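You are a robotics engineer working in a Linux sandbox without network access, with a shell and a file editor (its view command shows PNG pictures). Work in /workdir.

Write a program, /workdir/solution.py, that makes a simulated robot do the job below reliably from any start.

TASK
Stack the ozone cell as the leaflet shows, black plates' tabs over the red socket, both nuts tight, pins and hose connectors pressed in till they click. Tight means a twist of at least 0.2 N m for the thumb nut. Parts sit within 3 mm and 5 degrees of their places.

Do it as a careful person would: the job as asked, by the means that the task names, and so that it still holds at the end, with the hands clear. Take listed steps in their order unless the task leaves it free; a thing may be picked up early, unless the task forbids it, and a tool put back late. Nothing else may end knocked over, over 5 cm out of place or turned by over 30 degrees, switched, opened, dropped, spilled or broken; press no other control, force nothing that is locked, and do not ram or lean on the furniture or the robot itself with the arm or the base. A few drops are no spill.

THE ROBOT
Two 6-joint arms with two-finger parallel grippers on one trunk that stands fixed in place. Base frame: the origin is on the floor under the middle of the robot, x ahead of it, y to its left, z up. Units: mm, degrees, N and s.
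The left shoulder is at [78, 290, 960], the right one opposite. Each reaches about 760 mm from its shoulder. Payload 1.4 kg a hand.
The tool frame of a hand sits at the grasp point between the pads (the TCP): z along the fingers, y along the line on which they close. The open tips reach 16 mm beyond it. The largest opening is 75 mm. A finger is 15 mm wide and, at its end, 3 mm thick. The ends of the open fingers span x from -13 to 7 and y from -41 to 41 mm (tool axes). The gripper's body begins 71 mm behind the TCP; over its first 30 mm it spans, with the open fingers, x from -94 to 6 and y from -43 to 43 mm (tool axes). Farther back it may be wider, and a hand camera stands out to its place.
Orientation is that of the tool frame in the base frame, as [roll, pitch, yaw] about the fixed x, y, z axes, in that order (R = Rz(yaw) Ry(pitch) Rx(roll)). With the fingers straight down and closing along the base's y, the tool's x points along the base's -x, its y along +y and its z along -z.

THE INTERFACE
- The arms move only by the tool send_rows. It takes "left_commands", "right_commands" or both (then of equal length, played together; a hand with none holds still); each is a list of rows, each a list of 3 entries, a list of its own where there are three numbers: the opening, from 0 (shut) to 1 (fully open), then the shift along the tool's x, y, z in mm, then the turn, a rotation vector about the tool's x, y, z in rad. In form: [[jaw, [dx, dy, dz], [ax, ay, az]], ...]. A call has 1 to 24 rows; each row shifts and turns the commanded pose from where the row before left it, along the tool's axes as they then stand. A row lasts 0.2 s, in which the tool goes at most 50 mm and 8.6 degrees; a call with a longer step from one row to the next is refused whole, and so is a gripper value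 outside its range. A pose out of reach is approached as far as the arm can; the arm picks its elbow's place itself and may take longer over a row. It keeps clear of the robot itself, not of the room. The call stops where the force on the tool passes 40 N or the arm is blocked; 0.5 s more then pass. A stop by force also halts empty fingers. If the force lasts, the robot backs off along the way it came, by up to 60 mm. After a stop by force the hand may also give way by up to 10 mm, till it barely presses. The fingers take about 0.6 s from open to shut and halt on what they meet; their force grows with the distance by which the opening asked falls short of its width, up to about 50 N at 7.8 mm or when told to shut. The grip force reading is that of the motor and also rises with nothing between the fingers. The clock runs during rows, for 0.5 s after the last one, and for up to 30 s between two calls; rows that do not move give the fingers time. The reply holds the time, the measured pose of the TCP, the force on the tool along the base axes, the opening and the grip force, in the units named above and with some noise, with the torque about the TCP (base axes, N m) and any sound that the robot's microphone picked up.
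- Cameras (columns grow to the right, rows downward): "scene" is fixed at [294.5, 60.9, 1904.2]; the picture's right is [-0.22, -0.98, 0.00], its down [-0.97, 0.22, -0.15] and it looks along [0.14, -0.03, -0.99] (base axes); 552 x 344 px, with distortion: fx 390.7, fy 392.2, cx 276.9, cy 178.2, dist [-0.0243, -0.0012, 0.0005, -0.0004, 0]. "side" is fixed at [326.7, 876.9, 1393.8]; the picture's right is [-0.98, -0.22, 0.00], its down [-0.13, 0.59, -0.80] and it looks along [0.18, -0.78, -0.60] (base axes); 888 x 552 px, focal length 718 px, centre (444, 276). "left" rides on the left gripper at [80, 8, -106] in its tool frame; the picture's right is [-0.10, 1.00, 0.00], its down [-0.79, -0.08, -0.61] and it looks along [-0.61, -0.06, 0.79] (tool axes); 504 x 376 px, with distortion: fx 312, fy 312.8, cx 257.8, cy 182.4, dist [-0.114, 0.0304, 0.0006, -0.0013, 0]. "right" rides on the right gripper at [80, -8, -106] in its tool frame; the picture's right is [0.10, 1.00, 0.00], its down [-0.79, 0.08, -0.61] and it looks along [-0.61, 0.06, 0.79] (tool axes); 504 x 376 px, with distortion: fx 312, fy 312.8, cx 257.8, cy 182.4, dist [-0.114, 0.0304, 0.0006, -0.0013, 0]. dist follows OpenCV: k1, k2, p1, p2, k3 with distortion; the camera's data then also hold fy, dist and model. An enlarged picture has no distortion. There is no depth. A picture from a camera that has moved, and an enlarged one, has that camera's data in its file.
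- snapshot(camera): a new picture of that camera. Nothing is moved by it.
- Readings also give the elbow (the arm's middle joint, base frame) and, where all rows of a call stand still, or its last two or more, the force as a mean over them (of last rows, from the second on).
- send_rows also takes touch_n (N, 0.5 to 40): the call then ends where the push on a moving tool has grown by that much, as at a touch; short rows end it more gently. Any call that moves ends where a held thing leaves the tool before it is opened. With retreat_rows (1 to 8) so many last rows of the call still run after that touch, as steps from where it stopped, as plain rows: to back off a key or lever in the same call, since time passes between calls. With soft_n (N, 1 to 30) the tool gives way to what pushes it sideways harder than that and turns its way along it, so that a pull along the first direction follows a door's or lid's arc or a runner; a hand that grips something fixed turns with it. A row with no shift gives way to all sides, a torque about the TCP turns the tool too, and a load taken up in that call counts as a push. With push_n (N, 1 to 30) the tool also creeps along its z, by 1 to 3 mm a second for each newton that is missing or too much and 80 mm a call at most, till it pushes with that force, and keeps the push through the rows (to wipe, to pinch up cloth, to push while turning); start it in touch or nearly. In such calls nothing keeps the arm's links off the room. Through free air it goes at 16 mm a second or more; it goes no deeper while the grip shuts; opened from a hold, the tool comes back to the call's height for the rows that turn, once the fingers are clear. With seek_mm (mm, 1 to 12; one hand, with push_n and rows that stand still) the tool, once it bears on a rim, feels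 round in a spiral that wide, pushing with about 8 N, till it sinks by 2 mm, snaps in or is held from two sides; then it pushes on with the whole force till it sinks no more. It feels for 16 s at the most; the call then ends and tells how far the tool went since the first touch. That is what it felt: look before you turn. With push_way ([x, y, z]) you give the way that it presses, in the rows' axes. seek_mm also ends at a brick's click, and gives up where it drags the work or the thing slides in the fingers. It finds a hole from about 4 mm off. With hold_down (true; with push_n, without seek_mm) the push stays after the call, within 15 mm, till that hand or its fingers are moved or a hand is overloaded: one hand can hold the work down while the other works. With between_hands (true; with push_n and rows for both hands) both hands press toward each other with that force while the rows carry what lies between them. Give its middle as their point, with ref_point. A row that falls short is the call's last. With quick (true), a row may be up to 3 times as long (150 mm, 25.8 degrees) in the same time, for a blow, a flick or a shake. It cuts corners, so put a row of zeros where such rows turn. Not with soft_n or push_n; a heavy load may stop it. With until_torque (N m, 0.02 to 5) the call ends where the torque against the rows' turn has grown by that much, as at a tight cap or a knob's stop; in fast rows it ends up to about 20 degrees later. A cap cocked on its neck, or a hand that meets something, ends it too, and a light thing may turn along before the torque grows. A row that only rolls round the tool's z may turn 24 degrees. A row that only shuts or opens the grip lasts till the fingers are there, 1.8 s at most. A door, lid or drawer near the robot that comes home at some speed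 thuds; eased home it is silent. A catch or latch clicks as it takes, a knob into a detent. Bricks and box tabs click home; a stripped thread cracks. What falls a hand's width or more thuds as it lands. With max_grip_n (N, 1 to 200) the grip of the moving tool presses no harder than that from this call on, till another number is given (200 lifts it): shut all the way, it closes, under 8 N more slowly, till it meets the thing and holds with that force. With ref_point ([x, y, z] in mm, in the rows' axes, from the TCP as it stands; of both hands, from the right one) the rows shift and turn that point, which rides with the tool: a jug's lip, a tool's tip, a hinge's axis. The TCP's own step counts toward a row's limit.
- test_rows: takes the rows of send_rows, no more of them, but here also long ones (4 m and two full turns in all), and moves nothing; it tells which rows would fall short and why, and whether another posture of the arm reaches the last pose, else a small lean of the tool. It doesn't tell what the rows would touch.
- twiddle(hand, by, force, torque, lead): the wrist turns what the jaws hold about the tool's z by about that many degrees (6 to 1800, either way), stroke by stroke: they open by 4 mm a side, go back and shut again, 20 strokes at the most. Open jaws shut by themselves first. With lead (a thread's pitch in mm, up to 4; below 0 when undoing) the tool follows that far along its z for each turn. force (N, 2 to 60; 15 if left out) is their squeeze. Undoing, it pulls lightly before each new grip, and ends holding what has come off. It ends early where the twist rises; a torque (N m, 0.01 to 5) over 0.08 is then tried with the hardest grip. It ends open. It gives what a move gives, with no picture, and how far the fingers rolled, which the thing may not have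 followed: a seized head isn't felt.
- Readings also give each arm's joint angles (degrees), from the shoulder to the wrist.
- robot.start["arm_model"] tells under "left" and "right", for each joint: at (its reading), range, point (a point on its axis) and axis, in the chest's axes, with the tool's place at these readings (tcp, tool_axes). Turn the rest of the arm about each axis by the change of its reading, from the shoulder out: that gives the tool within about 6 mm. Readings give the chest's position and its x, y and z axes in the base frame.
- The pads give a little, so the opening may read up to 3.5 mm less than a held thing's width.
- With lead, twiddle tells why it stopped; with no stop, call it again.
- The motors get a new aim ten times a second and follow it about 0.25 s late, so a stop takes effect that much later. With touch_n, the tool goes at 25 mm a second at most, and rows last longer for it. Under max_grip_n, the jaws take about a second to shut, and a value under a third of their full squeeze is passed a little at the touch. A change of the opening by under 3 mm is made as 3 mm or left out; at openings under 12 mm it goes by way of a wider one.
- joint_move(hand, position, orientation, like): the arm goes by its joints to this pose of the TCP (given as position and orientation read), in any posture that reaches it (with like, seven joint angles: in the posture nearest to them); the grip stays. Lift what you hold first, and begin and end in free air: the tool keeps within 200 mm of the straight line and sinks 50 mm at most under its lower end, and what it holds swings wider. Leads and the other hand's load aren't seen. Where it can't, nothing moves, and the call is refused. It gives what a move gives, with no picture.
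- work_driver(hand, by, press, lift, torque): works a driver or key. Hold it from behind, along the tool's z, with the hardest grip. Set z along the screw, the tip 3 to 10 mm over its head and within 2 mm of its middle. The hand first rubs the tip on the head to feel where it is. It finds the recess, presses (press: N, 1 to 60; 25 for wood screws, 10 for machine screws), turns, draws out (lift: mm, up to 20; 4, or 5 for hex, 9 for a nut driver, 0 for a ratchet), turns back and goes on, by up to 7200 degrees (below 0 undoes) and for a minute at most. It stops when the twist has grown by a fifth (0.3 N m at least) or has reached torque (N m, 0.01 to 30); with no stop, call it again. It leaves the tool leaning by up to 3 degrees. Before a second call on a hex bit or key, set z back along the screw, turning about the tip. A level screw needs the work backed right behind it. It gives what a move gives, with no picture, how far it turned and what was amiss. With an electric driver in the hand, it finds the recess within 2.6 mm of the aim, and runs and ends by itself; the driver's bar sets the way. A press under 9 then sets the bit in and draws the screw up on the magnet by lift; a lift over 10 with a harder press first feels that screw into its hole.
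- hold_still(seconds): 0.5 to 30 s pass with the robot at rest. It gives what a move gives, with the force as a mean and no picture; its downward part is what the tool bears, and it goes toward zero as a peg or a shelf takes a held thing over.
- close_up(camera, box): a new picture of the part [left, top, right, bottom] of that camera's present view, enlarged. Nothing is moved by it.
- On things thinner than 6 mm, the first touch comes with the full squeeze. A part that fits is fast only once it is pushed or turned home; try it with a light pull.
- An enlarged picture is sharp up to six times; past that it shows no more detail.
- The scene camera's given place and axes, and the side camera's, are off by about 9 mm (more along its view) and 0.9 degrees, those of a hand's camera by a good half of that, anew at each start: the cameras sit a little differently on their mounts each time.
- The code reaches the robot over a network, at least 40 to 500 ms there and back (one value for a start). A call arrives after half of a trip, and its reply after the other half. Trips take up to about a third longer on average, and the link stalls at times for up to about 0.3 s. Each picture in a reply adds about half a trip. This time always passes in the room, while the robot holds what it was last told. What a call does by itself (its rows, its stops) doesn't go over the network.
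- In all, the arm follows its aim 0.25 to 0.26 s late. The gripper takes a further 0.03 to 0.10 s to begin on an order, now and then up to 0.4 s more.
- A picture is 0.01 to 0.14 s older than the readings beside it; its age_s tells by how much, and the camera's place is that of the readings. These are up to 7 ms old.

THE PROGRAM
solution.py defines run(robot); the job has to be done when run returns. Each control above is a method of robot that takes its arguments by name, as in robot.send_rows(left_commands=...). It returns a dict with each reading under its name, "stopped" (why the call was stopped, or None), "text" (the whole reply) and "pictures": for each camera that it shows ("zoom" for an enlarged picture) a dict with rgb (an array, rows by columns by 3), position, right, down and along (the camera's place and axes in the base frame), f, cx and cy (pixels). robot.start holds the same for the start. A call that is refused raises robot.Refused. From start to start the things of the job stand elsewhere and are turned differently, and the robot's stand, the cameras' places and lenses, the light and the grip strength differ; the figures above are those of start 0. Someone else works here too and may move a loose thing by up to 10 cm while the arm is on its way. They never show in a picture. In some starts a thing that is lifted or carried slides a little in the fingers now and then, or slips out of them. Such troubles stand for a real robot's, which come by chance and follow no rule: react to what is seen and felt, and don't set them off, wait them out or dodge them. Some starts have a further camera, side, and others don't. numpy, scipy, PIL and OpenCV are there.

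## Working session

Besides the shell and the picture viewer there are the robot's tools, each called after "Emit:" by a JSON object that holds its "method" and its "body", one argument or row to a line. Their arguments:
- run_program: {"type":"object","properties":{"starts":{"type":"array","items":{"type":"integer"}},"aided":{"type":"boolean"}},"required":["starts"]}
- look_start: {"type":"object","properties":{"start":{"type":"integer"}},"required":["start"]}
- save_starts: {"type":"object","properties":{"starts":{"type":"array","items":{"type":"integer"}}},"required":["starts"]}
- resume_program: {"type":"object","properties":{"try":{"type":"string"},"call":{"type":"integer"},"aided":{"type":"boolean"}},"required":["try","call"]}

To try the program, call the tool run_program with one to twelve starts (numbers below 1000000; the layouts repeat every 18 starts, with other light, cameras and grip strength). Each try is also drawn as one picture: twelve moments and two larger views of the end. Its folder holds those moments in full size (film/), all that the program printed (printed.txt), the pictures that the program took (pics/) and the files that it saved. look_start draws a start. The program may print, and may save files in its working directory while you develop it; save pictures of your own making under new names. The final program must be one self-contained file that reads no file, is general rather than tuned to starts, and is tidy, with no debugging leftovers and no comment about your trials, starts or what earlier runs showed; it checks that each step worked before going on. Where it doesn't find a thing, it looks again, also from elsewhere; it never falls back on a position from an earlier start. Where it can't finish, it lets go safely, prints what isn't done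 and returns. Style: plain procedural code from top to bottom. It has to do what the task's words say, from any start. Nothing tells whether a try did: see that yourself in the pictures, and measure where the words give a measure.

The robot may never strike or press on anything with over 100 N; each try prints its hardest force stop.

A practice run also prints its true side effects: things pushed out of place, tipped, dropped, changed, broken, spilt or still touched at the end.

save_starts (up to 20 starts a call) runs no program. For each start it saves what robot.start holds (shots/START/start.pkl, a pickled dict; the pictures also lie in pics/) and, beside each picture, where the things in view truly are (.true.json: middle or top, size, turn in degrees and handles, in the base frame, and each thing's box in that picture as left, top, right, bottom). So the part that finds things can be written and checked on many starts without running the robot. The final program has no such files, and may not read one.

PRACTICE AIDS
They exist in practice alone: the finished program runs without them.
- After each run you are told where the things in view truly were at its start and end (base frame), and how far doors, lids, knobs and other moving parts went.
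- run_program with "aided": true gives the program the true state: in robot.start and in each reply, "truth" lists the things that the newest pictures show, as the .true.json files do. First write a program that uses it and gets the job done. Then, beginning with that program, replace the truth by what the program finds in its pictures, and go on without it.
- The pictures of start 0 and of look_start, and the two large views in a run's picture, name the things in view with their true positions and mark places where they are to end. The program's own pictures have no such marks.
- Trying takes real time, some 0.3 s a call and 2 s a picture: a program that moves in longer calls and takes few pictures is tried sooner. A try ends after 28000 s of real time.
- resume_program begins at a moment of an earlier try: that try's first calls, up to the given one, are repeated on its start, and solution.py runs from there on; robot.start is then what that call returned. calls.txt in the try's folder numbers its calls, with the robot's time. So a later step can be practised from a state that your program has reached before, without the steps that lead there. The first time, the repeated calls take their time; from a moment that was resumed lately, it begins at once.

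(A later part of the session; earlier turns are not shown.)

```bash
cd /workdir; cat src/60_planning.py
```

```text
# ---------------------------------------------------------------- room for the hand

def solid_points(s, step=None):
    """The corners of a box or rod; with a step, points all over it."""
    if s[0] == 'box':
        axes = [np.linspace(a, b, 2 + (int((b - a) / step) if step else 0)) for a, b in zip(s[1], s[2])]
        P = np.array(np.meshgrid(*axes)).reshape(3, -1).T
        return P[((P == s[1]) | (P == s[2])).any(1)]
    if s[0] == 'rod':
        heights = np.linspace(s[4], s[5], 2 + (int((s[5] - s[4]) / step) if step else 0))
        return np.concatenate([circle(*s[1:4], z, step or 8)[0] for z in heights])
    return np.zeros((0, 3))


def points_of(shape, step=10):
    return np.concatenate([solid_points(s, step) for s in shape])


def map_cells(P):
    return (P[..., :2] - CORNER) / CELL


def height_maps(but=None):
    """Height of whatever stands on the table, four times over, widened more and more."""
    heights = np.full(CELLS, TABLE, np.float32)
    if 'easel' in S:
        B = things('base')[0]['T']
        inside = cv2.fillConvexPoly(np.zeros(CELLS, np.uint8), map_cells(apply(B, S['easel']))[:, ::-1].astype(np.int32), 1)
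        behind = S['easel'][:, 1].max() - apply(inv(B), level_grid(TABLE)[inside > 0])[:, 1]
        heights[inside > 0] = TABLE + 8 + 1.3 * behind
    solids = [apply(t['T'], solid_points(s)) for t in THINGS if t is not but and t['state'] in ('loose', 'set')
              for s in t['shape'] if s[0] in ('box', 'rod')]
    for P in sorted(solids, key=lambda P: P[:, 2].max()):
        cv2.fillConvexPoly(heights, cv2.convexHull(map_cells(P)[:, ::-1].round().astype(np.int32)), float(P[:, 2].max()))
    return np.array([cv2.dilate(heights, cv2.getStructuringElement(cv2.MORPH_ELLIPSE, (n, n))) for n in (3, 7, 11, 19)])


def height_under(maps, level, P):
    cells = map_cells(P).round().astype(int)
    return maps[level, cells[..., 0].clip(0, CELLS[0] - 1), cells[..., 1].clip(0, CELLS[1] - 1)]


# A finger in slices: z, its rear x and its thickness.
SLICES = [(16.5, -8.7, 2.5), (8, -14, 3.5), (0, -19, 4.5), (-7, -23, 5.5), (-14, -27, 6.5), (-23, -32, 11),
          (-32, -38, 15), (-42, -48, 19), (-52, -66, 24), (-62, -90, 25)]


def hand_points(hand, opening, shut=None):
    """Points over the hand, in the tool's axes, and which of them are fingertips."""
    F = np.array([[x, t, z] for z, rear, thick in SLICES for t in (0, thick)
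                  for x in np.linspace(rear, 7, 2 + int((7 - rear) / 11))])
    fingers = [finger(F, side, opening) for side in (-1, 1)]
    if shut is not None:
        fingers += [finger(F[F[:, 2] > -10], side, shut) for side in (-1, 1)]
    y = 8 * SIDE[hand]
    P = np.concatenate(fingers + [points_of([box(-94, 6, -43, 43, -101, -71), box(72, 108, y - 15, y + 15, -133, -96),
                                             box(0, 72, -5, 5, -130, -120), rod(-44, 36, -200, -110)], 14)])
    return P, P[:, 2] > -20


def headroom(maps, Ts, P, tips):
    """How far points could sink from each pose: keeping just clear, and keeping well clear."""
    W = P @ Ts[:, :3, :3].transpose(0, 2, 1) + Ts[:, None, :3, 3]
    return [(W[..., 2] - height_under(maps, np.where(tips, *levels), W) - np.where(tips, 0, above)).min(1)
            for levels, above in (((0, 2), 4), ((1, 3), 10))]


def strain(hand, Ts):
    """What it costs the arm to take these poses; infinite where it cannot with some play left."""
    q = true_joints(hand, Ts)
    spare = deg(np.minimum(q - JOINT_LOW, JOINT_HIGH - q))
    spare[..., 2] = np.minimum(deg(q[..., 2]) - 30, spare[..., 2])
    cost = (np.maximum([12, 12, 22, 12, 14, 14] - spare, 0) ** 2 / 6).sum(-1)
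    cost = cost + np.maximum(240 - norm((Ts[..., :3, 3] - shoulder(hand))[..., :2], axis=-1), 0)
    return np.where(spare.min(-1) > 5, cost, np.inf)


# ---------------------------------------------------------------- ways to hold the parts

PAD = np.array([[6, 0, 16], [-8.7, 0, 16.8], [-42, 0, -40], [8, 0, -40]])


def pad_point(lean, height):
    """The middle of a leaning pad, so high over its lowest corner."""
    P = PAD @ ry(-lean).T
    level = P[:, 2].max() - height
    cuts = [a + (b - a) * (level - a[2]) / (b[2] - a[2]) for a, b in zip(P, np.roll(P, 1, 0))
            if (a[2] - level) * (b[2] - level) < 0]
    return ry(lean) @ np.mean(cuts, axis=0)


def grip(at, turn, lean, cant, across, height, cost, gap=6.5, frame=np.eye(4), pad=None):
    """A grip across a part: the fingers touch it at the point at, so high over their tips.

    With a positive lean the camera's side of the hand is the lower one. Angles are in degrees.
    """
    R = rz(rad(turn)) @ rx(rad(cant)) @ np.diag([-1.0, 1.0, -1.0]) @ ry(rad(-lean))
    pad = pad_point(rad(lean), height + across / 2 * np.tan(rad(abs(cant)))) if pad is None else pad
    G = pose(R, at - R @ pad)
    lowest = min(apply(G, finger(PAD[:2], side, across))[:, 2].min() for side in (-1, 1))
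    return {'G': frame @ G, 'across': across, 'opening': across + 2 * gap, 'below': max(-lowest, 0), 'cost': cost}


def grips_for(kind):
    leans, out = range(-35, 46, 5), []
    if kind in FLAT[1:3]:
        out += [grip([x, 0, 1], turn, lean, cant, 52, 6, abs(lean) / 2 + abs(x - 6) / 4 + 3 * abs(cant))
                for turn in (0, 180) for lean in leans for x in (-36, -18, 0, 18, 36) for cant in (-5, 0, 5)]
        out += [grip([0, 0, 1], turn, lean, 0, 52, 0.7, 60 + 4 * abs(lean - 3)) for turn in (0, 180) for lean in range(-15, 16, 5)]
    if kind == 'gasket':
        out += [grip([x, y, 2.5], 0, lean, cant, 10, height, abs(lean) / 2 + abs(x) / 4 + 3 * abs(cant) + 15 * (height < 3))
                for x in (-24, -12, 0, 12, 24) for y in (-21, 21) for lean in leans for cant in (-5, 0, 5)
                for height in (2.2, 6.5)]
        out += [grip([x, 0, 2.5], 90, lean, cant, 29, height, 40 + abs(lean) / 2 + 2 * abs(cant) + 15 * (height < 3), 5)
                for x in (-60.5, 60.5) for lean in leans for cant in (-10, -5, 0, 5, 10) for height in (2.2, 6.5)]
    if kind == 'end plate':
        out += [grip([x, 0, 6], 0, lean, cant, 52, 5.7, abs(lean) / 2 + abs(x) / 4 + 4 * abs(cant))
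                for lean in leans for x in (-36, -18, 0, 18, 36) for cant in (-5, 0, 5)]
        out += [grip([0, 0, 15.5], 90, lean, 0, 58, 3.2, 40 + abs(lean) / 2) for lean in leans]
    for gap, extra in ((7, 0), (4, 15)):
        if kind == 'bush':
            out += [grip([0, 0, 6], 0, lean, 0, 18, 5.5, abs(lean) / 2 + extra, gap) for lean in leans]
        if kind == 'nut':
            out += [grip([0, 0, 11], 0, lean, 0, 26, 8, abs(lean) / 2 + extra, gap) for lean in leans]
        if kind.endswith('pin'):
            out += [grip([0, 0, 72], 0, lean, 0, 15, 0, abs(lean) / 2 + extra, gap, pad=np.array([-2, 0, 6]))
                    for lean in range(-75, 76, 5)]
        if kind == 'connector':
            lying = pose(ry(-np.pi / 2), (0, 0, 24))
            out += [grip([0, 0, 0], turn, lean, 0, 16, height, abs(lean) / 3 + extra + 6 * (6.7 - height), gap, lying)
                    for turn in (0, 180) for lean in leans for height in (6.7, 4.5, 3)]
    return out


def turns_of(kind):
    """The turns about its z axis that leave a part the same."""
    count = {'gasket': 2, 'end plate': 2, 'black plate': 1, 'grey plate': 1}.get(kind, 24)
    return np.array([pose(rz(2 * np.pi * k / count)) for k in range(count)])


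def rate(hand, kind, grips, spot, maps, taking):
    """For each grip: the cost of taking the part from a spot or leaving it there, the best grip pose, and the drop."""
    G = turns_of(kind)[None] @ np.array([g['G'] for g in grips])[:, None]
    Ts = spot['T'] @ G
    slope = deg(np.arcsin(np.abs(Ts[..., 2, 1]).clip(0, 1)))
    cost = strain(hand, Ts) + (0 if kind in FLAT else np.where(slope < 32, slope, np.inf))
    Ts[..., 2, 3] += spot['rise']
    cost = np.maximum(cost, strain(hand, Ts))
    Ts[..., 2, 3] -= spot['rise']
    drop = np.zeros(cost.shape)
    sizes = np.array([(g['opening'], g['across']) for g in grips])
    for size in np.unique(sizes, axis=0):
        m = (sizes == size).all(1)[:, None] & np.isfinite(cost)
        if m.any():
            narrow, wide = headroom(maps, Ts[m], *hand_points(hand, *size))
            drop[m] = np.maximum(-narrow, 0)
            cost[m] += np.clip(-wide - drop[m], 0, 8) * 2
    if not taking and spot['solid']:
        drop = np.maximum(drop, np.array([g['below'] for g in grips])[:, None])
    cost = np.where(drop <= (0.8 if taking else spot['slack']), cost + 1.5 * np.maximum(drop - 6, 0), np.inf)
    i, j = np.arange(len(grips)), cost.argmin(1)
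    return cost[i, j], G[i, j], drop[i, j]


# ---------------------------------------------------------------- planning how a part gets to its place

RELAY_COST = 70.0


def spot_at(T, rise=15.0, slack=10.0, solid=False, cost=0.0):
    """A place for a part: how far it is lifted off, how far it may drop onto it, and whether that has a full floor."""
    return {'T': T, 'rise': rise, 'slack': slack, 'solid': solid, 'cost': cost}


def spare_spots(thing, maps):
    """Free places where a part can be laid down to be taken anew."""
    kind, spots = thing['kind'], []
    P = points_of(thing['shape'], 8)
    if kind in FLAT[:3]:
        for rack in things('rack', 'small rack'):
            for y in np.arange(-124.5, 125, 41.5) if rack['kind'] == 'rack' else [0]:
                spots += [spot_at(rack['T'] @ flat(0, y, 17, turn), cost=0) for turn in (0, np.pi)[:1 + (kind != 'gasket')]]
    if kind.endswith('pin'):
        return [spot_at(thing['home'], 40)]
    else:
        corners = np.concatenate([apply(t['T'], points_of(t['shape'], 200)) for t in THINGS if t['state'] != 'held'])
        table = cv2.convexHull(corners[:, :2].astype(np.float32))
        lie = pose(ry(np.pi / 2), (-21.5, 0, 8)) if kind == 'connector' else np.eye(4)
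        turns = rad(np.arange(0, {'bush': 1, 'nut': 1, 'gasket': 180, 'end plate': 180}.get(kind, 360), 30))
        B = things('base')[0]['T']
        for x in range(-360, 361, 45):
            for y in range(-160, 241, 40):
                p = apply(B, [x, y, 0])
                if cv2.pointPolygonTest(table, (float(p[0]), float(p[1])), True) > 15:
                    spots += [spot_at(flat(p[0], p[1], TABLE, yaw_of(B) + turn) @ lie, cost=10) for turn in turns]
    return [s for s in spots if height_under(maps, 3, apply(s['T'], P)).max() < apply(s['T'], P)[:, 2].min() + 1.5]


def reachable(hand, spot):
    return 150 < reach_to(hand, spot['T'][:3, 3]) < 780


def plan(thing, goal, T=None, least=0, most=2):
    """The cheapest way to bring a part to the goal, laying it down on the way if need be: cost and first move."""
    kind, maps = thing['kind'], height_maps(thing)
    if ('grips', kind) not in S:
        S['grips', kind] = grips_for(kind)
    grips = S['grips', kind]
    own = np.array([g['cost'] for g in grips])
    start = spot_at(thing['T'] if T is None else T, 40 if kind.endswith('pin') else 12)

    def rated(spot, taking, among):
        cost, G, drop = np.full((2, len(grips)), np.inf), np.zeros((2, len(grips), 4, 4)), np.zeros((2, len(grips)))
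        for k, hand in enumerate(SIDE):
            i = np.flatnonzero(among[k])
            if len(i) and reachable(hand, spot):
                cost[k, i], G[k, i], drop[k, i] = rate(hand, kind, [grips[n] for n in i], spot, maps, taking)
        return cost, G, drop

    def move(spot, there, after):
        total = take[0] + there[0] + own + spot['cost'] + after
        k, i = np.unravel_index(total.argmin(), total.shape)
        return total[k, i], {'hand': list(SIDE)[k], 'grip': dict(grips[i], G=take[1][k, i]), 'spot': spot,
                             'turned': there[1][k, i], 'drop': there[2][k, i], 'final': spot is goal}

    def cheapest(cost, count):
        return np.isfinite(cost) & (cost <= np.sort(cost, axis=1)[:, [min(count, len(grips) - 1)]])

    everything = np.ones((2, len(grips)), bool)
    take, leave = rated(start, True, everything), rated(goal, False, everything)
    best = move(goal, leave, 0.0 if least == 0 else np.inf)
    if best[0] < RELAY_COST + 30 or most == 0 or np.isinf(take[0]).all() or np.isinf(leave[0]).all():
        return best
    spots = spare_spots(thing, maps)
    first = [rated(s, False, cheapest(take[0] + own, 80)) for s in spots]
    last = np.array([(rated(s, True, cheapest(leave[0] + own, 80))[0] + leave[0] + own).min() for s in spots])
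    best = min([best] + [move(s, there, RELAY_COST + rest) for s, there, rest in zip(spots, first, last)], key=lambda m: m[0])
    if np.isfinite(best[0]) or most == 1:
        return best
    ends = [n for n in np.argsort(last)[:30] if np.isfinite(last[n])]
    onward = np.min([rated(spots[n], False, everything)[0] + last[n] for n in ends] + [own * everything + np.inf], axis=0)
    costs = [move(s, there, 0.0)[0] for s, there in zip(spots, first)]
    return min([best] + [move(spots[n], first[n], 2 * RELAY_COST + (rated(spots[n], True, everything)[0] + own + onward).min())
                         for n in np.argsort(costs)[:60]], key=lambda m: m[0])


def plan_drag(thing, way, distance):
    """How fingertips hook behind a flat part to draw it so far along the level direction way: cost and move."""
    T, best = thing['T'], (np.inf, None)
    P = points_of(thing['shape'], 8)
    around, without = height_maps(), height_maps(thing)
    if any((height_under(without, 1, apply(T, P) + way * d) > T[2, 3] + 1.5).any() for d in np.arange(10, distance + 9, 8)):
        return best
    edge = apply(T, [6 * (thing['kind'] in FLAT[1:3]), 0, 0]) - way * 26
    yaw = np.arctan2(-way[1], -way[0])
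    for hand in SIDE:
        styles = [(lean, 0, 0, opening) for lean in range(0, 46, 5) for opening in (66, 40)]
        styles += [(lean, aside, roll, 0) for lean in range(30, 66, 5) for aside in (-30, -15, 0, 15, 30) for roll in (-90, 90)]
        for lean, aside, roll, opening in styles:
            R = downward(yaw + rad(aside + roll), rad(lean), yaw + rad(aside))
            points, tips = hand_points(hand, opening)
            low = points[tips] @ R.T
            floor = low[:, 2].min()
            deep = min(6.0, T[2, 3] - TABLE - 0.9)
            touching = low[low[:, 2] < floor + deep + P[:, 2].max() + 2]
            start = pose(R, edge - way * (8 + (touching @ way).max()) - UP * (floor + deep))
            poses = np.array([shifted(start, way * d) for d in np.linspace(0, distance + 8, 8)])
            cost = strain(hand, poses).max() + lean / 2 + 40 * (opening == 0) + 10 * (opening < 50) + abs(aside)
            if cost < best[0] and headroom(without, poses, points, tips)[0].min() > -0.5 \
                    and headroom(around, poses[:1], points, tips)[0].min() > -0.5:
                best = (cost, {'hand': hand, 'hook': inv(T) @ start, 'opening': opening, 'shift': way * distance})
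    return best


def best_move(thing, goal):
    """As plan, but a flat part that lies too far out may be drawn nearer first."""
    best = plan(thing, goal, most=1)
    if best[0] > 60 and thing['kind'] in FLAT:
        T = thing['T']
        rack = [r for r in things('rack') if (np.abs((inv(r['T']) @ T)[:2, 3]) < [40, 170]).all() and T[2, 3] > TABLE + 10]
        way = rack[0]['T'][:3, 1] if rack else T[:3, 1]
        way = way * np.sign(way @ (np.array([60, 0, 0]) - T[:3, 3]))
        if rack or T[2, 3] < TABLE + 5:
            for distance in (42, 83, 125, 166, 249):
                if rack and abs(apply(inv(rack[0]['T']), T[:3, 3] + way * distance)[1]) > 135:
                    break
                cost, move = plan_drag(thing, way, distance)
                if cost + 40 < best[0]:
                    total = cost + 40 + distance / 10 + plan(thing, goal, shifted(T, way * distance), most=1)[0]
                    best = min(best, (total, move), key=lambda m: m[0])
    return best if np.isfinite(best[0]) else plan(thing, goal)


def goal_of(kind, slot=0, level=0.0):
    """Where a part is to end: slot is +1 on the red socket's side and -1 on the other."""
    B = things('base')[0]['T']
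    if kind in FLAT:
        return spot_at(B @ flat(0, 0, level, np.pi * (kind == 'grey plate')), STUD_Z + 10 - level, 32, True)
    if kind == 'bush':
        return spot_at(B @ flat(slot * STUD_X, 0, level), STUD_Z + 10 - level, 10)
    if kind == 'nut':
        return spot_at(B @ flat(slot * STUD_X, 0, STUD_Z - 4), 14, 0.5)
    if kind == 'connector':
        return spot_at(B @ flat(slot * PORT_X, 0, level + 6 - 6), 16, 0.5)
    return spot_at(B @ flat(slot * SOCKET_X, 0, SOCKET_Z - 4), 42, 0.5)
```

```bash
cd /workdir; cat src/50_seeing.py src/30_edges.py
```

```text
# ---------------------------------------------------------------- keeping track of arms, cameras and things

# One Kalman filter holds the error of the overhead camera, each arm's fixed joint offsets, the part
# of them that changes with posture, its shoulder's shift, and each thing's pose (in base axes).
FIXED_SD = rad([1, 1.2, 1.5, 4, 3, 4])
DRIFT_SD = rad([0.2, 0.3, 0.3, 0.35, 0.35, 0.35])
PLAY_SD = rad([0.1, 0.05, 0.05, 0.06, 0.06, 0.1])
FIT_SD = np.r_[0.2, 0.2, 0.4, rad([0.25, 0.2, 0.12])]
RESTING = np.r_[0.4, rad([0.3, 0.3])]
OCCLUDERS = [[[7, 0, 17.5], [-10, 0, 17.5], [8.5, 3.5, 16], [-10, 3.5, 16], [9, 7.5, -14], [9, 0, -14],
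              [-29, 0, -14], [-29, 7.5, -14]],
             [[9, 7.5, -14], [9, 0, -14], [-29, 0, -14], [-29, 7.5, -14], [9, 27, -56], [9, 0, -56],
              [-60, 0, -56], [-60, 27, -56]],
             [[9, 27, -56], [9, 0, -56], [-60, 0, -56], [-60, 27, -56], [9, 40, -75], [-95, 40, -69],
              [-95, 0, -69], [9, 0, -75]]]


def new_slot(sd):
    slot = len(S['x'])
    S['x'], S['P'] = np.r_[S['x'], np.zeros(len(sd))], np.pad(S['P'], (0, len(sd)))
    S['P'][slot:, slot:] = np.diag(np.square(sd))
    return slot


def set_pose(thing, T, shift, turn=5.0, resting=RESTING):
    """Start afresh with a thing's pose, known to within shift mm and turn degrees."""
    i = slice(thing['slot'], thing['slot'] + 6)
    S['P'][i, :] = S['P'][:, i] = 0
    S['P'][i, i] = np.diag(np.square(np.r_[shift, shift, resting, rad(turn)]))
    thing['T'] = T


def add_thing(kind, T, shift, turn=5.0):
    thing = {'kind': kind, 'shape': SHAPE[kind], 'slot': new_slot(np.ones(6)), 'state': 'loose'}
    set_pose(thing, T, shift, turn)
    THINGS.append(thing)
    return thing


def things(*kinds, state=None):
    return [t for t in THINGS if t['kind'] in kinds and state in (None, t['state'])]


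def moved_by(T, x):
    return pose(rotm(x[3:]) @ T[:3, :3], T[:3, 3] + x[:3])


def camera_of(pic):
    """The camera's true pose, its motion per unit of each state, and the point that this motion refers to."""
    J = np.zeros((6, len(S['x'])))
    if 'hand' not in pic:
        J[:, :6] = np.eye(6)
        C = moved_by(given_pose(pic), S['x'][:6])
        return C, J, C[:3, 3]
    hand = pic['hand']
    slot = ARM[hand]['slot']
    J[:, slot:slot + 15] = np.c_[np.tile(jacobian(hand, pic['q'] + offsets(hand)), 2), np.eye(6, 3)]
    T = true_pose(hand, pic['q'])
    return T @ ARM[hand]['mount'], J, T[:3, 3]


def expected(pic, thing):
    """A thing's pose in the camera, and how it changes (along its own axes) with the states."""
    C, J, pivot = camera_of(pic)
    J[:3] += np.cross(J[3:].T, thing['T'][:3, 3] - pivot).T
    J = -J
    J[:, thing['slot']:thing['slot'] + 6] = np.eye(6)
    return inv(C) @ thing['T'], np.kron(np.eye(2), thing['T'][:3, :3].T) @ J


def fit_spread(thing, T):
    """Errors of a fit that its edges don't show; a small thing's distance is the least sure."""
    sight = np.r_[inv(T)[:3, 3], 0, 0, 0] * (0.002 if thing['kind'] in ('base', *FLAT) else 0.008)
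    return np.diag(FIT_SD ** 2) + np.outer(sight, sight)


def absorb(pic, thing, seen, H):
    """Correct all states by a thing's pose as fitted in a picture, with information H."""
    H = np.linalg.solve(np.eye(6) + H @ fit_spread(thing, seen), H)
    x0, poses, dx = S['x'], [t['T'] for t in THINGS], np.zeros(len(S['x']))
    for _ in range(3):
        T, J = expected(pic, thing)
        K = S['P'] @ J.T @ np.linalg.solve(np.eye(6) + H @ J @ S['P'] @ J.T, H)
        dx = K @ (twist(inv(T) @ seen) + J @ dx)
        S['x'] = x0 + dx
        for t, T in zip(THINGS, poses):
            t['T'] = moved_by(T, dx[t['slot']:t['slot'] + 6])
    P = S['P'] - K @ J @ S['P']
    S['P'] = (P + P.T) / 2


def age(hand, q):
    """Let the changing part of an arm's offsets fade with the way it has gone since its last picture."""
    arm = ARM[hand]
    way = norm(q - arm['seen at'])
    keep = np.exp(-way / rad(40))
    i = slice(arm['slot'] + 6, arm['slot'] + 12)
    S['x'][i] *= keep
    S['P'][i, :] *= keep
    S['P'][:, i] *= keep
    S['P'][i, i] += np.diag((1 - keep ** 2) * DRIFT_SD ** 2 + min(1.0, way / rad(0.5)) * PLAY_SD ** 2)
    arm['seen at'] = q


def photo(hand, centre=None, span=None):
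    """A picture from a hand; with a centre, enlarged to about span mm round that point."""
    arm = ARM[hand]
    q = read_joints(hand)
    age(hand, q)
    if centre is None:
        pic = call_camera('snapshot', camera=hand)
    else:
        c = apply(inv(tool(hand) @ arm['mount']), centre)
        h, w = arm['lens']['rgb'].shape[:2]
        half = np.array([w, h]) / 2 * np.clip(span * arm['lens']['f'] / max(c[2], 30) / h, 0.25, 0.9)
        mid = np.clip(pixels(arm['lens'], c), half, [w, h] - half)
        pic = call_camera('close_up', camera=hand, box=[int(v) for v in np.r_[mid - half, mid + half]])
    pic.update(hand=hand, q=q)
    back = inv(arm['mount'])
    for side in (-1, 1):
        for corners in OCCLUDERS:
            c = apply(back, finger(corners, side, width(hand)))
            c[:, 2] = np.maximum(c[:, 2], 15)
            hull = cv2.convexHull(pixels(pic, c).clip(-3000, 3000).round().astype(np.int32))
            cv2.fillConvexPoly(pic['free'], hull, 0)
    body = pixels(pic, apply(back, [[x, y, z] for x, z in ((10, -66), (-95, -66), (10, -95)) for y in (-60, 0, 60)]))
    cv2.fillConvexPoly(pic['free'], cv2.convexHull(body.clip(-3000, 3000).round().astype(np.int32)), 0)
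    pic['free'] = cv2.erode(pic['free'], np.ones((5, 5), np.uint8))
    return pic


def call_camera(name, **arguments):
    pictures = getattr(S['robot'], name)(**arguments)['pictures']
    return prepared(pictures['zoom' if name == 'close_up' else arguments['camera']])


def set_screens(pic, but):
    """Note which other things may hide edges in this picture."""
    back = inv(camera_of(pic)[0])
    pic['screens'] = [(t['shape'], back @ t['T']) for t in THINGS
                      if t is not but and t['state'] in ('loose', 'set') and norm((t['T'] - but['T'])[:2, 3]) < 200]
    held = ARM[pic['hand']]['held'] if 'hand' in pic else None
    if held is not None and held is not but:
        pic['screens'].append((held['shape'], inv(ARM[pic['hand']]['mount']) @ held['grip']))


def observe(pic, thing, least=0.55, start=None):
    """Find a resting thing near where it is expected and correct the states; gives the share of edges found."""
    set_screens(pic, thing)
    T0, J = expected(pic, thing)
    spread = J @ S['P'] @ J.T + fit_spread(thing, T0)
    sd = np.sqrt(np.diag(spread))
    T = T0 if start is None else start
    if start is None and sd[:2].max() * pic['f'] / norm(T0[:3, 3]) > 2.5:
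        T = search(pic, thing['shape'], T0, min(3 * sd[:2].max(), 35), 2 * int(min(1.5 * deg(sd[5]), 6)))[0]
    T, share, count, H = fit(pic, thing['shape'], T, np.linalg.inv(spread), T0=T0)
    miss = twist(inv(T0) @ T)
    S['last fit'] = (T, share, count, miss @ np.linalg.solve(spread, miss))
    if count < 20 or share < least or miss @ np.linalg.solve(spread, miss) > 50:
        return 0.0
    absorb(pic, thing, T, H / 2)
    return share


def in_view(pic, thing):
    set_screens(pic, thing)
    T = expected(pic, thing)[0]
    return norm(T[:3, 3]) < 420 and len(edge_points(pic, thing['shape'], T)[0]) > (60 if thing['kind'] in FLAT else 22)


def observe_all(pic, but=None):
    """Correct the states by all resting things in a picture, the large ones first; gives those that were found."""
    top = sorted(things(*FLAT, state='set'), key=lambda t: t['T'][2, 3])[-2:]
    resting = things(*FLAT, state='loose') + top + things('base') + things('nut', 'bush', state='loose')
    return [t for t in resting if t is not but and in_view(pic, t) and observe(pic, t, 0.7)]


def get_bearings(pic):
    """With the arm's errors still unknown, find all large things in view as one shape. True where that worked."""
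    group = [t for t in things('base', *FLAT, state='loose') if in_view(pic, t)]
    if not group:
        return False
    lead = max(group, key=lambda t: len(edge_points(pic, t['shape'], expected(pic, t)[0])[0]))
    shape = [('part', t['shape'], inv(lead['T']) @ t['T']) for t in group]
    pic['screens'] = []
    T = search(pic, shape, expected(pic, lead)[0], 40, 12, blur=3)[0]
    T = fit(pic, shape, T, [20, 20, 20, 0.1, 0.1, 0.1], spans=(10, 8, 6, 4, 3, 2))[0]
    return observe(pic, lead, 0.7, start=T) > 0


def begin(robot):
    S.clear(), ARM.clear(), THINGS.clear()
    S.update(robot=robot, reply=robot.start, x=np.zeros(0), P=np.zeros((0, 0)))
    new_slot(np.r_[8, 8, 12, rad([0.8, 0.8, 0.8])])
    for hand, side in SIDE.items():
        lens = robot.start['pictures'][hand]
        q = read_joints(hand)
        mount = pose((inv(reading(hand)) @ given_pose(lens))[:3, :3], [80, 8 * side, -106.5])
        slot = new_slot(np.r_[FIXED_SD, DRIFT_SD, 6, 6, 6])
        # The readings are nearly true in position at a working pose, so the shift mostly undoes the offsets there.
        mix = np.eye(len(S['x']))
        mix[slot + 12:, slot:slot + 6] = -jacobian(hand, rad([0, 35, 90, 55, 0, 0]))[:3]
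        S['P'] = mix @ S['P'] @ mix.T
        ARM[hand] = {'slot': slot, 'seen at': q, 'jaw': 1.0, 'held': None, 'trim': np.zeros(6),
                     'lens': lens, 'mount': fit_mount(prepared(lens), mount, width(hand))[0]}
        resync(hand)
# ---------------------------------------------------------------- fitting shapes to pictures

def given_pose(pic):
    return pose(np.array([pic['right'], pic['down'], pic['along']]).T, pic['position'])


def pixels(pic, c):
    """Pixel coordinates of points given in the camera's axes."""
    x = c[..., :2] / np.maximum(c[..., 2:], 1e-3)
    if 'dist' in pic:
        k1, k2, p1, p2, k3 = pic['dist']
        a, b = np.clip(x[..., 0], -3, 3), np.clip(x[..., 1], -3, 3)
        r2 = a * a + b * b
        g = 1 + np.minimum(r2, 2) * (k1 + np.minimum(r2, 2) * (k2 + np.minimum(r2, 2) * k3))
        x = np.stack([a * g + 2 * p1 * a * b + p2 * (r2 + 2 * a * a),
                      b * g + p1 * (r2 + 2 * b * b) + 2 * p2 * a * b], -1)
    return x * [pic['f'], pic.get('fy', pic['f'])] + [pic['cx'] - 0.5, pic['cy'] - 0.5]


def sample(image, uv):
    uv = uv.astype(np.float32)
    return cv2.remap(image, uv[..., 0], uv[..., 1], cv2.INTER_LINEAR)


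def gradients(rgb, blur=0.8):
    im = cv2.GaussianBlur(16 * np.sqrt(rgb.astype(np.float32) + 8), (0, 0), blur)
    return cv2.Sobel(im, cv2.CV_32F, 1, 0, scale=1 / 8), cv2.Sobel(im, cv2.CV_32F, 0, 1, scale=1 / 8)


def prepared(pic):
    pic = dict(pic, free=np.ones(pic['rgb'].shape[:2], np.uint8), screens=[])
    pic['gx'], pic['gy'] = gradients(pic['rgb'])
    return pic


def edge_points(pic, shape, T, spacing=4):
    """The shape's unhidden edge points at pose T in the camera, with their pixels and normals."""
    step = max(0.4, spacing * norm(T[:3, 3]) / pic['f'])
    P, t = outline(shape, inv(T)[:3, 3], step)
    c = apply(T, P)
    uv = pixels(pic, c)
    d = pixels(pic, c + 0.1 * t @ T[:3, :3].T) - uv
    n = np.c_[d[:, 1], -d[:, 0]] / (norm(d, axis=1, keepdims=True) + 1e-9)
    h, w = pic['free'].shape
    m = (c[:, 2] > 20) & (uv > 2).all(1) & (uv[:, 0] < w - 3) & (uv[:, 1] < h - 3)
    m[m] = pic['free'][uv[m, 1].round().astype(int), uv[m, 0].round().astype(int)] > 0
    for other, U in pic['screens']:
        m &= ~hidden(other, inv(U)[:3, 3], apply(inv(U), c), grow=1.0)
    return P[m], uv[m], n[m]


def nearest_edges(pic, uv, n, span):
    """Offset along each normal to the likeliest edge within span pixels, and its weight."""
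    s = np.arange(-span - 1, span + 1.01, 0.5)
    X = uv[:, None] + s[None, :, None] * n[:, None]
    gx, gy = sample(pic['gx'], X), sample(pic['gy'], X)
    a, b = n[:, 0, None, None], n[:, 1, None, None]
    g = norm(gx * a + gy * b, axis=2)
    mid = g[:, 1:-1]
    peak = (mid >= g[:, :-2]) & (mid > g[:, 2:]) & (mid > 2) & (g > 1.5 * norm(gx * b - gy * a, axis=2))[:, 1:-1]
    score = peak * np.sqrt(mid) * np.exp(-0.5 * (s[1:-1] / (0.6 * span)) ** 2)
    i, j = np.arange(len(uv)), score.argmax(1) + 1
    before, top, after = g[i, j - 1], g[i, j], g[i, j + 1]
    offset = s[j] + 0.25 * np.clip((before - after) / np.minimum(before - 2 * top + after, -1e-6), -1, 1)
    return offset, np.where(score.max(1) > 0, np.minimum(1, top / 8), 0)


def fit(pic, shape, T, prior, spans=(6, 4, 3, 2, 1.5, 1.5), T0=None):
    """Pull the shape onto the picture's edges.

    prior holds standard deviations (or an information matrix) about T0 in the shape's axes.
    Gives the pose, the share of edge points that match, their number and the information.
    """
    T0 = T if T0 is None else T0
    W = prior if np.ndim(prior) == 2 else np.diag(1 / np.square(prior))
    for span in spans:
        P, uv, n = edge_points(pic, shape, T)
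        if len(P) < 8:
            return T, 0.0, 0, np.zeros((6, 6))
        offset, weight = nearest_edges(pic, uv, n, span)
        goal = (uv * n).sum(1) + offset
        for _ in range(3):
            u = (pixels(pic, apply(T, P)) * n).sum(1)
            J = np.array([((pixels(pic, apply(nudged(T, e), P)) * n).sum(1) - u) / e.sum()
                          for e in np.diag([0.01] * 3 + [1e-4] * 3)]).T
            r = goal - u
            w = weight / (1 + (r / (0.3 * span)) ** 2) ** 2
            H = (J.T * w) @ J
            T = nudged(T, np.linalg.solve(H + W, (J.T * w) @ r - W @ twist(inv(T0) @ T)))
    return T, float(((np.abs(r) < 1) & (weight > 0.25)).mean()), len(P), H


def edge_maps(gx, gy, free, blur):
    """For eight directions, how clearly an edge of that direction runs near each pixel."""
    maps = []
    for a in np.arange(8) * np.pi / 8:
        g = norm(gx * np.cos(a) + gy * np.sin(a), axis=2) - norm(gy * np.cos(a) - gx * np.sin(a), axis=2)
        g = np.maximum(g - 0.5, 0)
        g = cv2.dilate((g / (g + 5) * free).astype(np.float32), np.ones((2 * blur - 1, 2 * blur - 1), np.uint8))
        maps.append(cv2.GaussianBlur(g, (0, 0), 0.6 * blur))
    return np.array(maps)


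def search(pic, shape, T, shift, turn=0, blur=2, axes=(0, 1), about=2):
    """Slide the shape along two of its axes and turn it about one; gives the pose that fits best."""
    if ('maps', blur) not in pic:
        pic['maps', blur] = edge_maps(pic['gx'], pic['gy'], pic['free'], blur)
    maps = pic['maps', blur]
    h, w = maps.shape[1:]
    step = 1.3 * blur * norm(T[:3, 3]) / pic['f']
    lines = [np.arange(-(s // step), s // step + 1) * step for s in np.broadcast_to(shift, 2)]
    G = np.zeros((len(lines[0]) * len(lines[1]), 3))
    G[:, axes] = np.array(np.meshgrid(*lines)).reshape(2, -1).T
    best = (T, 0.0)
    for a in np.arange(-turn, turn + 0.1, 2.0):
        R = rotm(np.eye(3)[about] * rad(a))
        P, uv, n = edge_points(pic, shape, T @ pose(R), 7)
        if len(P) < 8:
            continue
        way = np.round(np.arctan2(n[:, 1], n[:, 0]) * 8 / np.pi).astype(int) % 8
        U = pixels(pic, apply(T @ pose(R), P)[None] + (G @ T[:3, :3].T)[:, None]).round().astype(int)
        score = maps[way[None], U[..., 1].clip(0, h - 1), U[..., 0].clip(0, w - 1)].mean(1)
        if score.max() > best[1]:
            best = (T @ pose(R, G[score.argmax()]), score.max())
    return best


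def fit_mount(pic, mount, width):
    """Where the hand's camera truly sits, from the outline of the open fingers."""
    shape = [('line', *finger(FINGER[[a, b]], side, width)) for side in (-1, 1) for a, b in FINGER_EDGES]
    T0 = inv(mount)
    best = (0.0, mount)
    for depth in (-8, -4, 0, 4, 8):
        along = pose(p=shifted(T0, [0, 0, depth])[:3, 3])
        turned = [('line', T0[:3, :3] @ s[1], T0[:3, :3] @ s[2]) for s in shape]
        U = search(pic, turned, along, 11)[0] @ pose(T0[:3, :3])
        U, share, _, _ = fit(pic, shape, U, [8, 8, 8, 0.004, 0.004, 0.004], T0=T0)
        if share > best[0]:
            best = (share, inv(U))
    return best[1], best[0]
```

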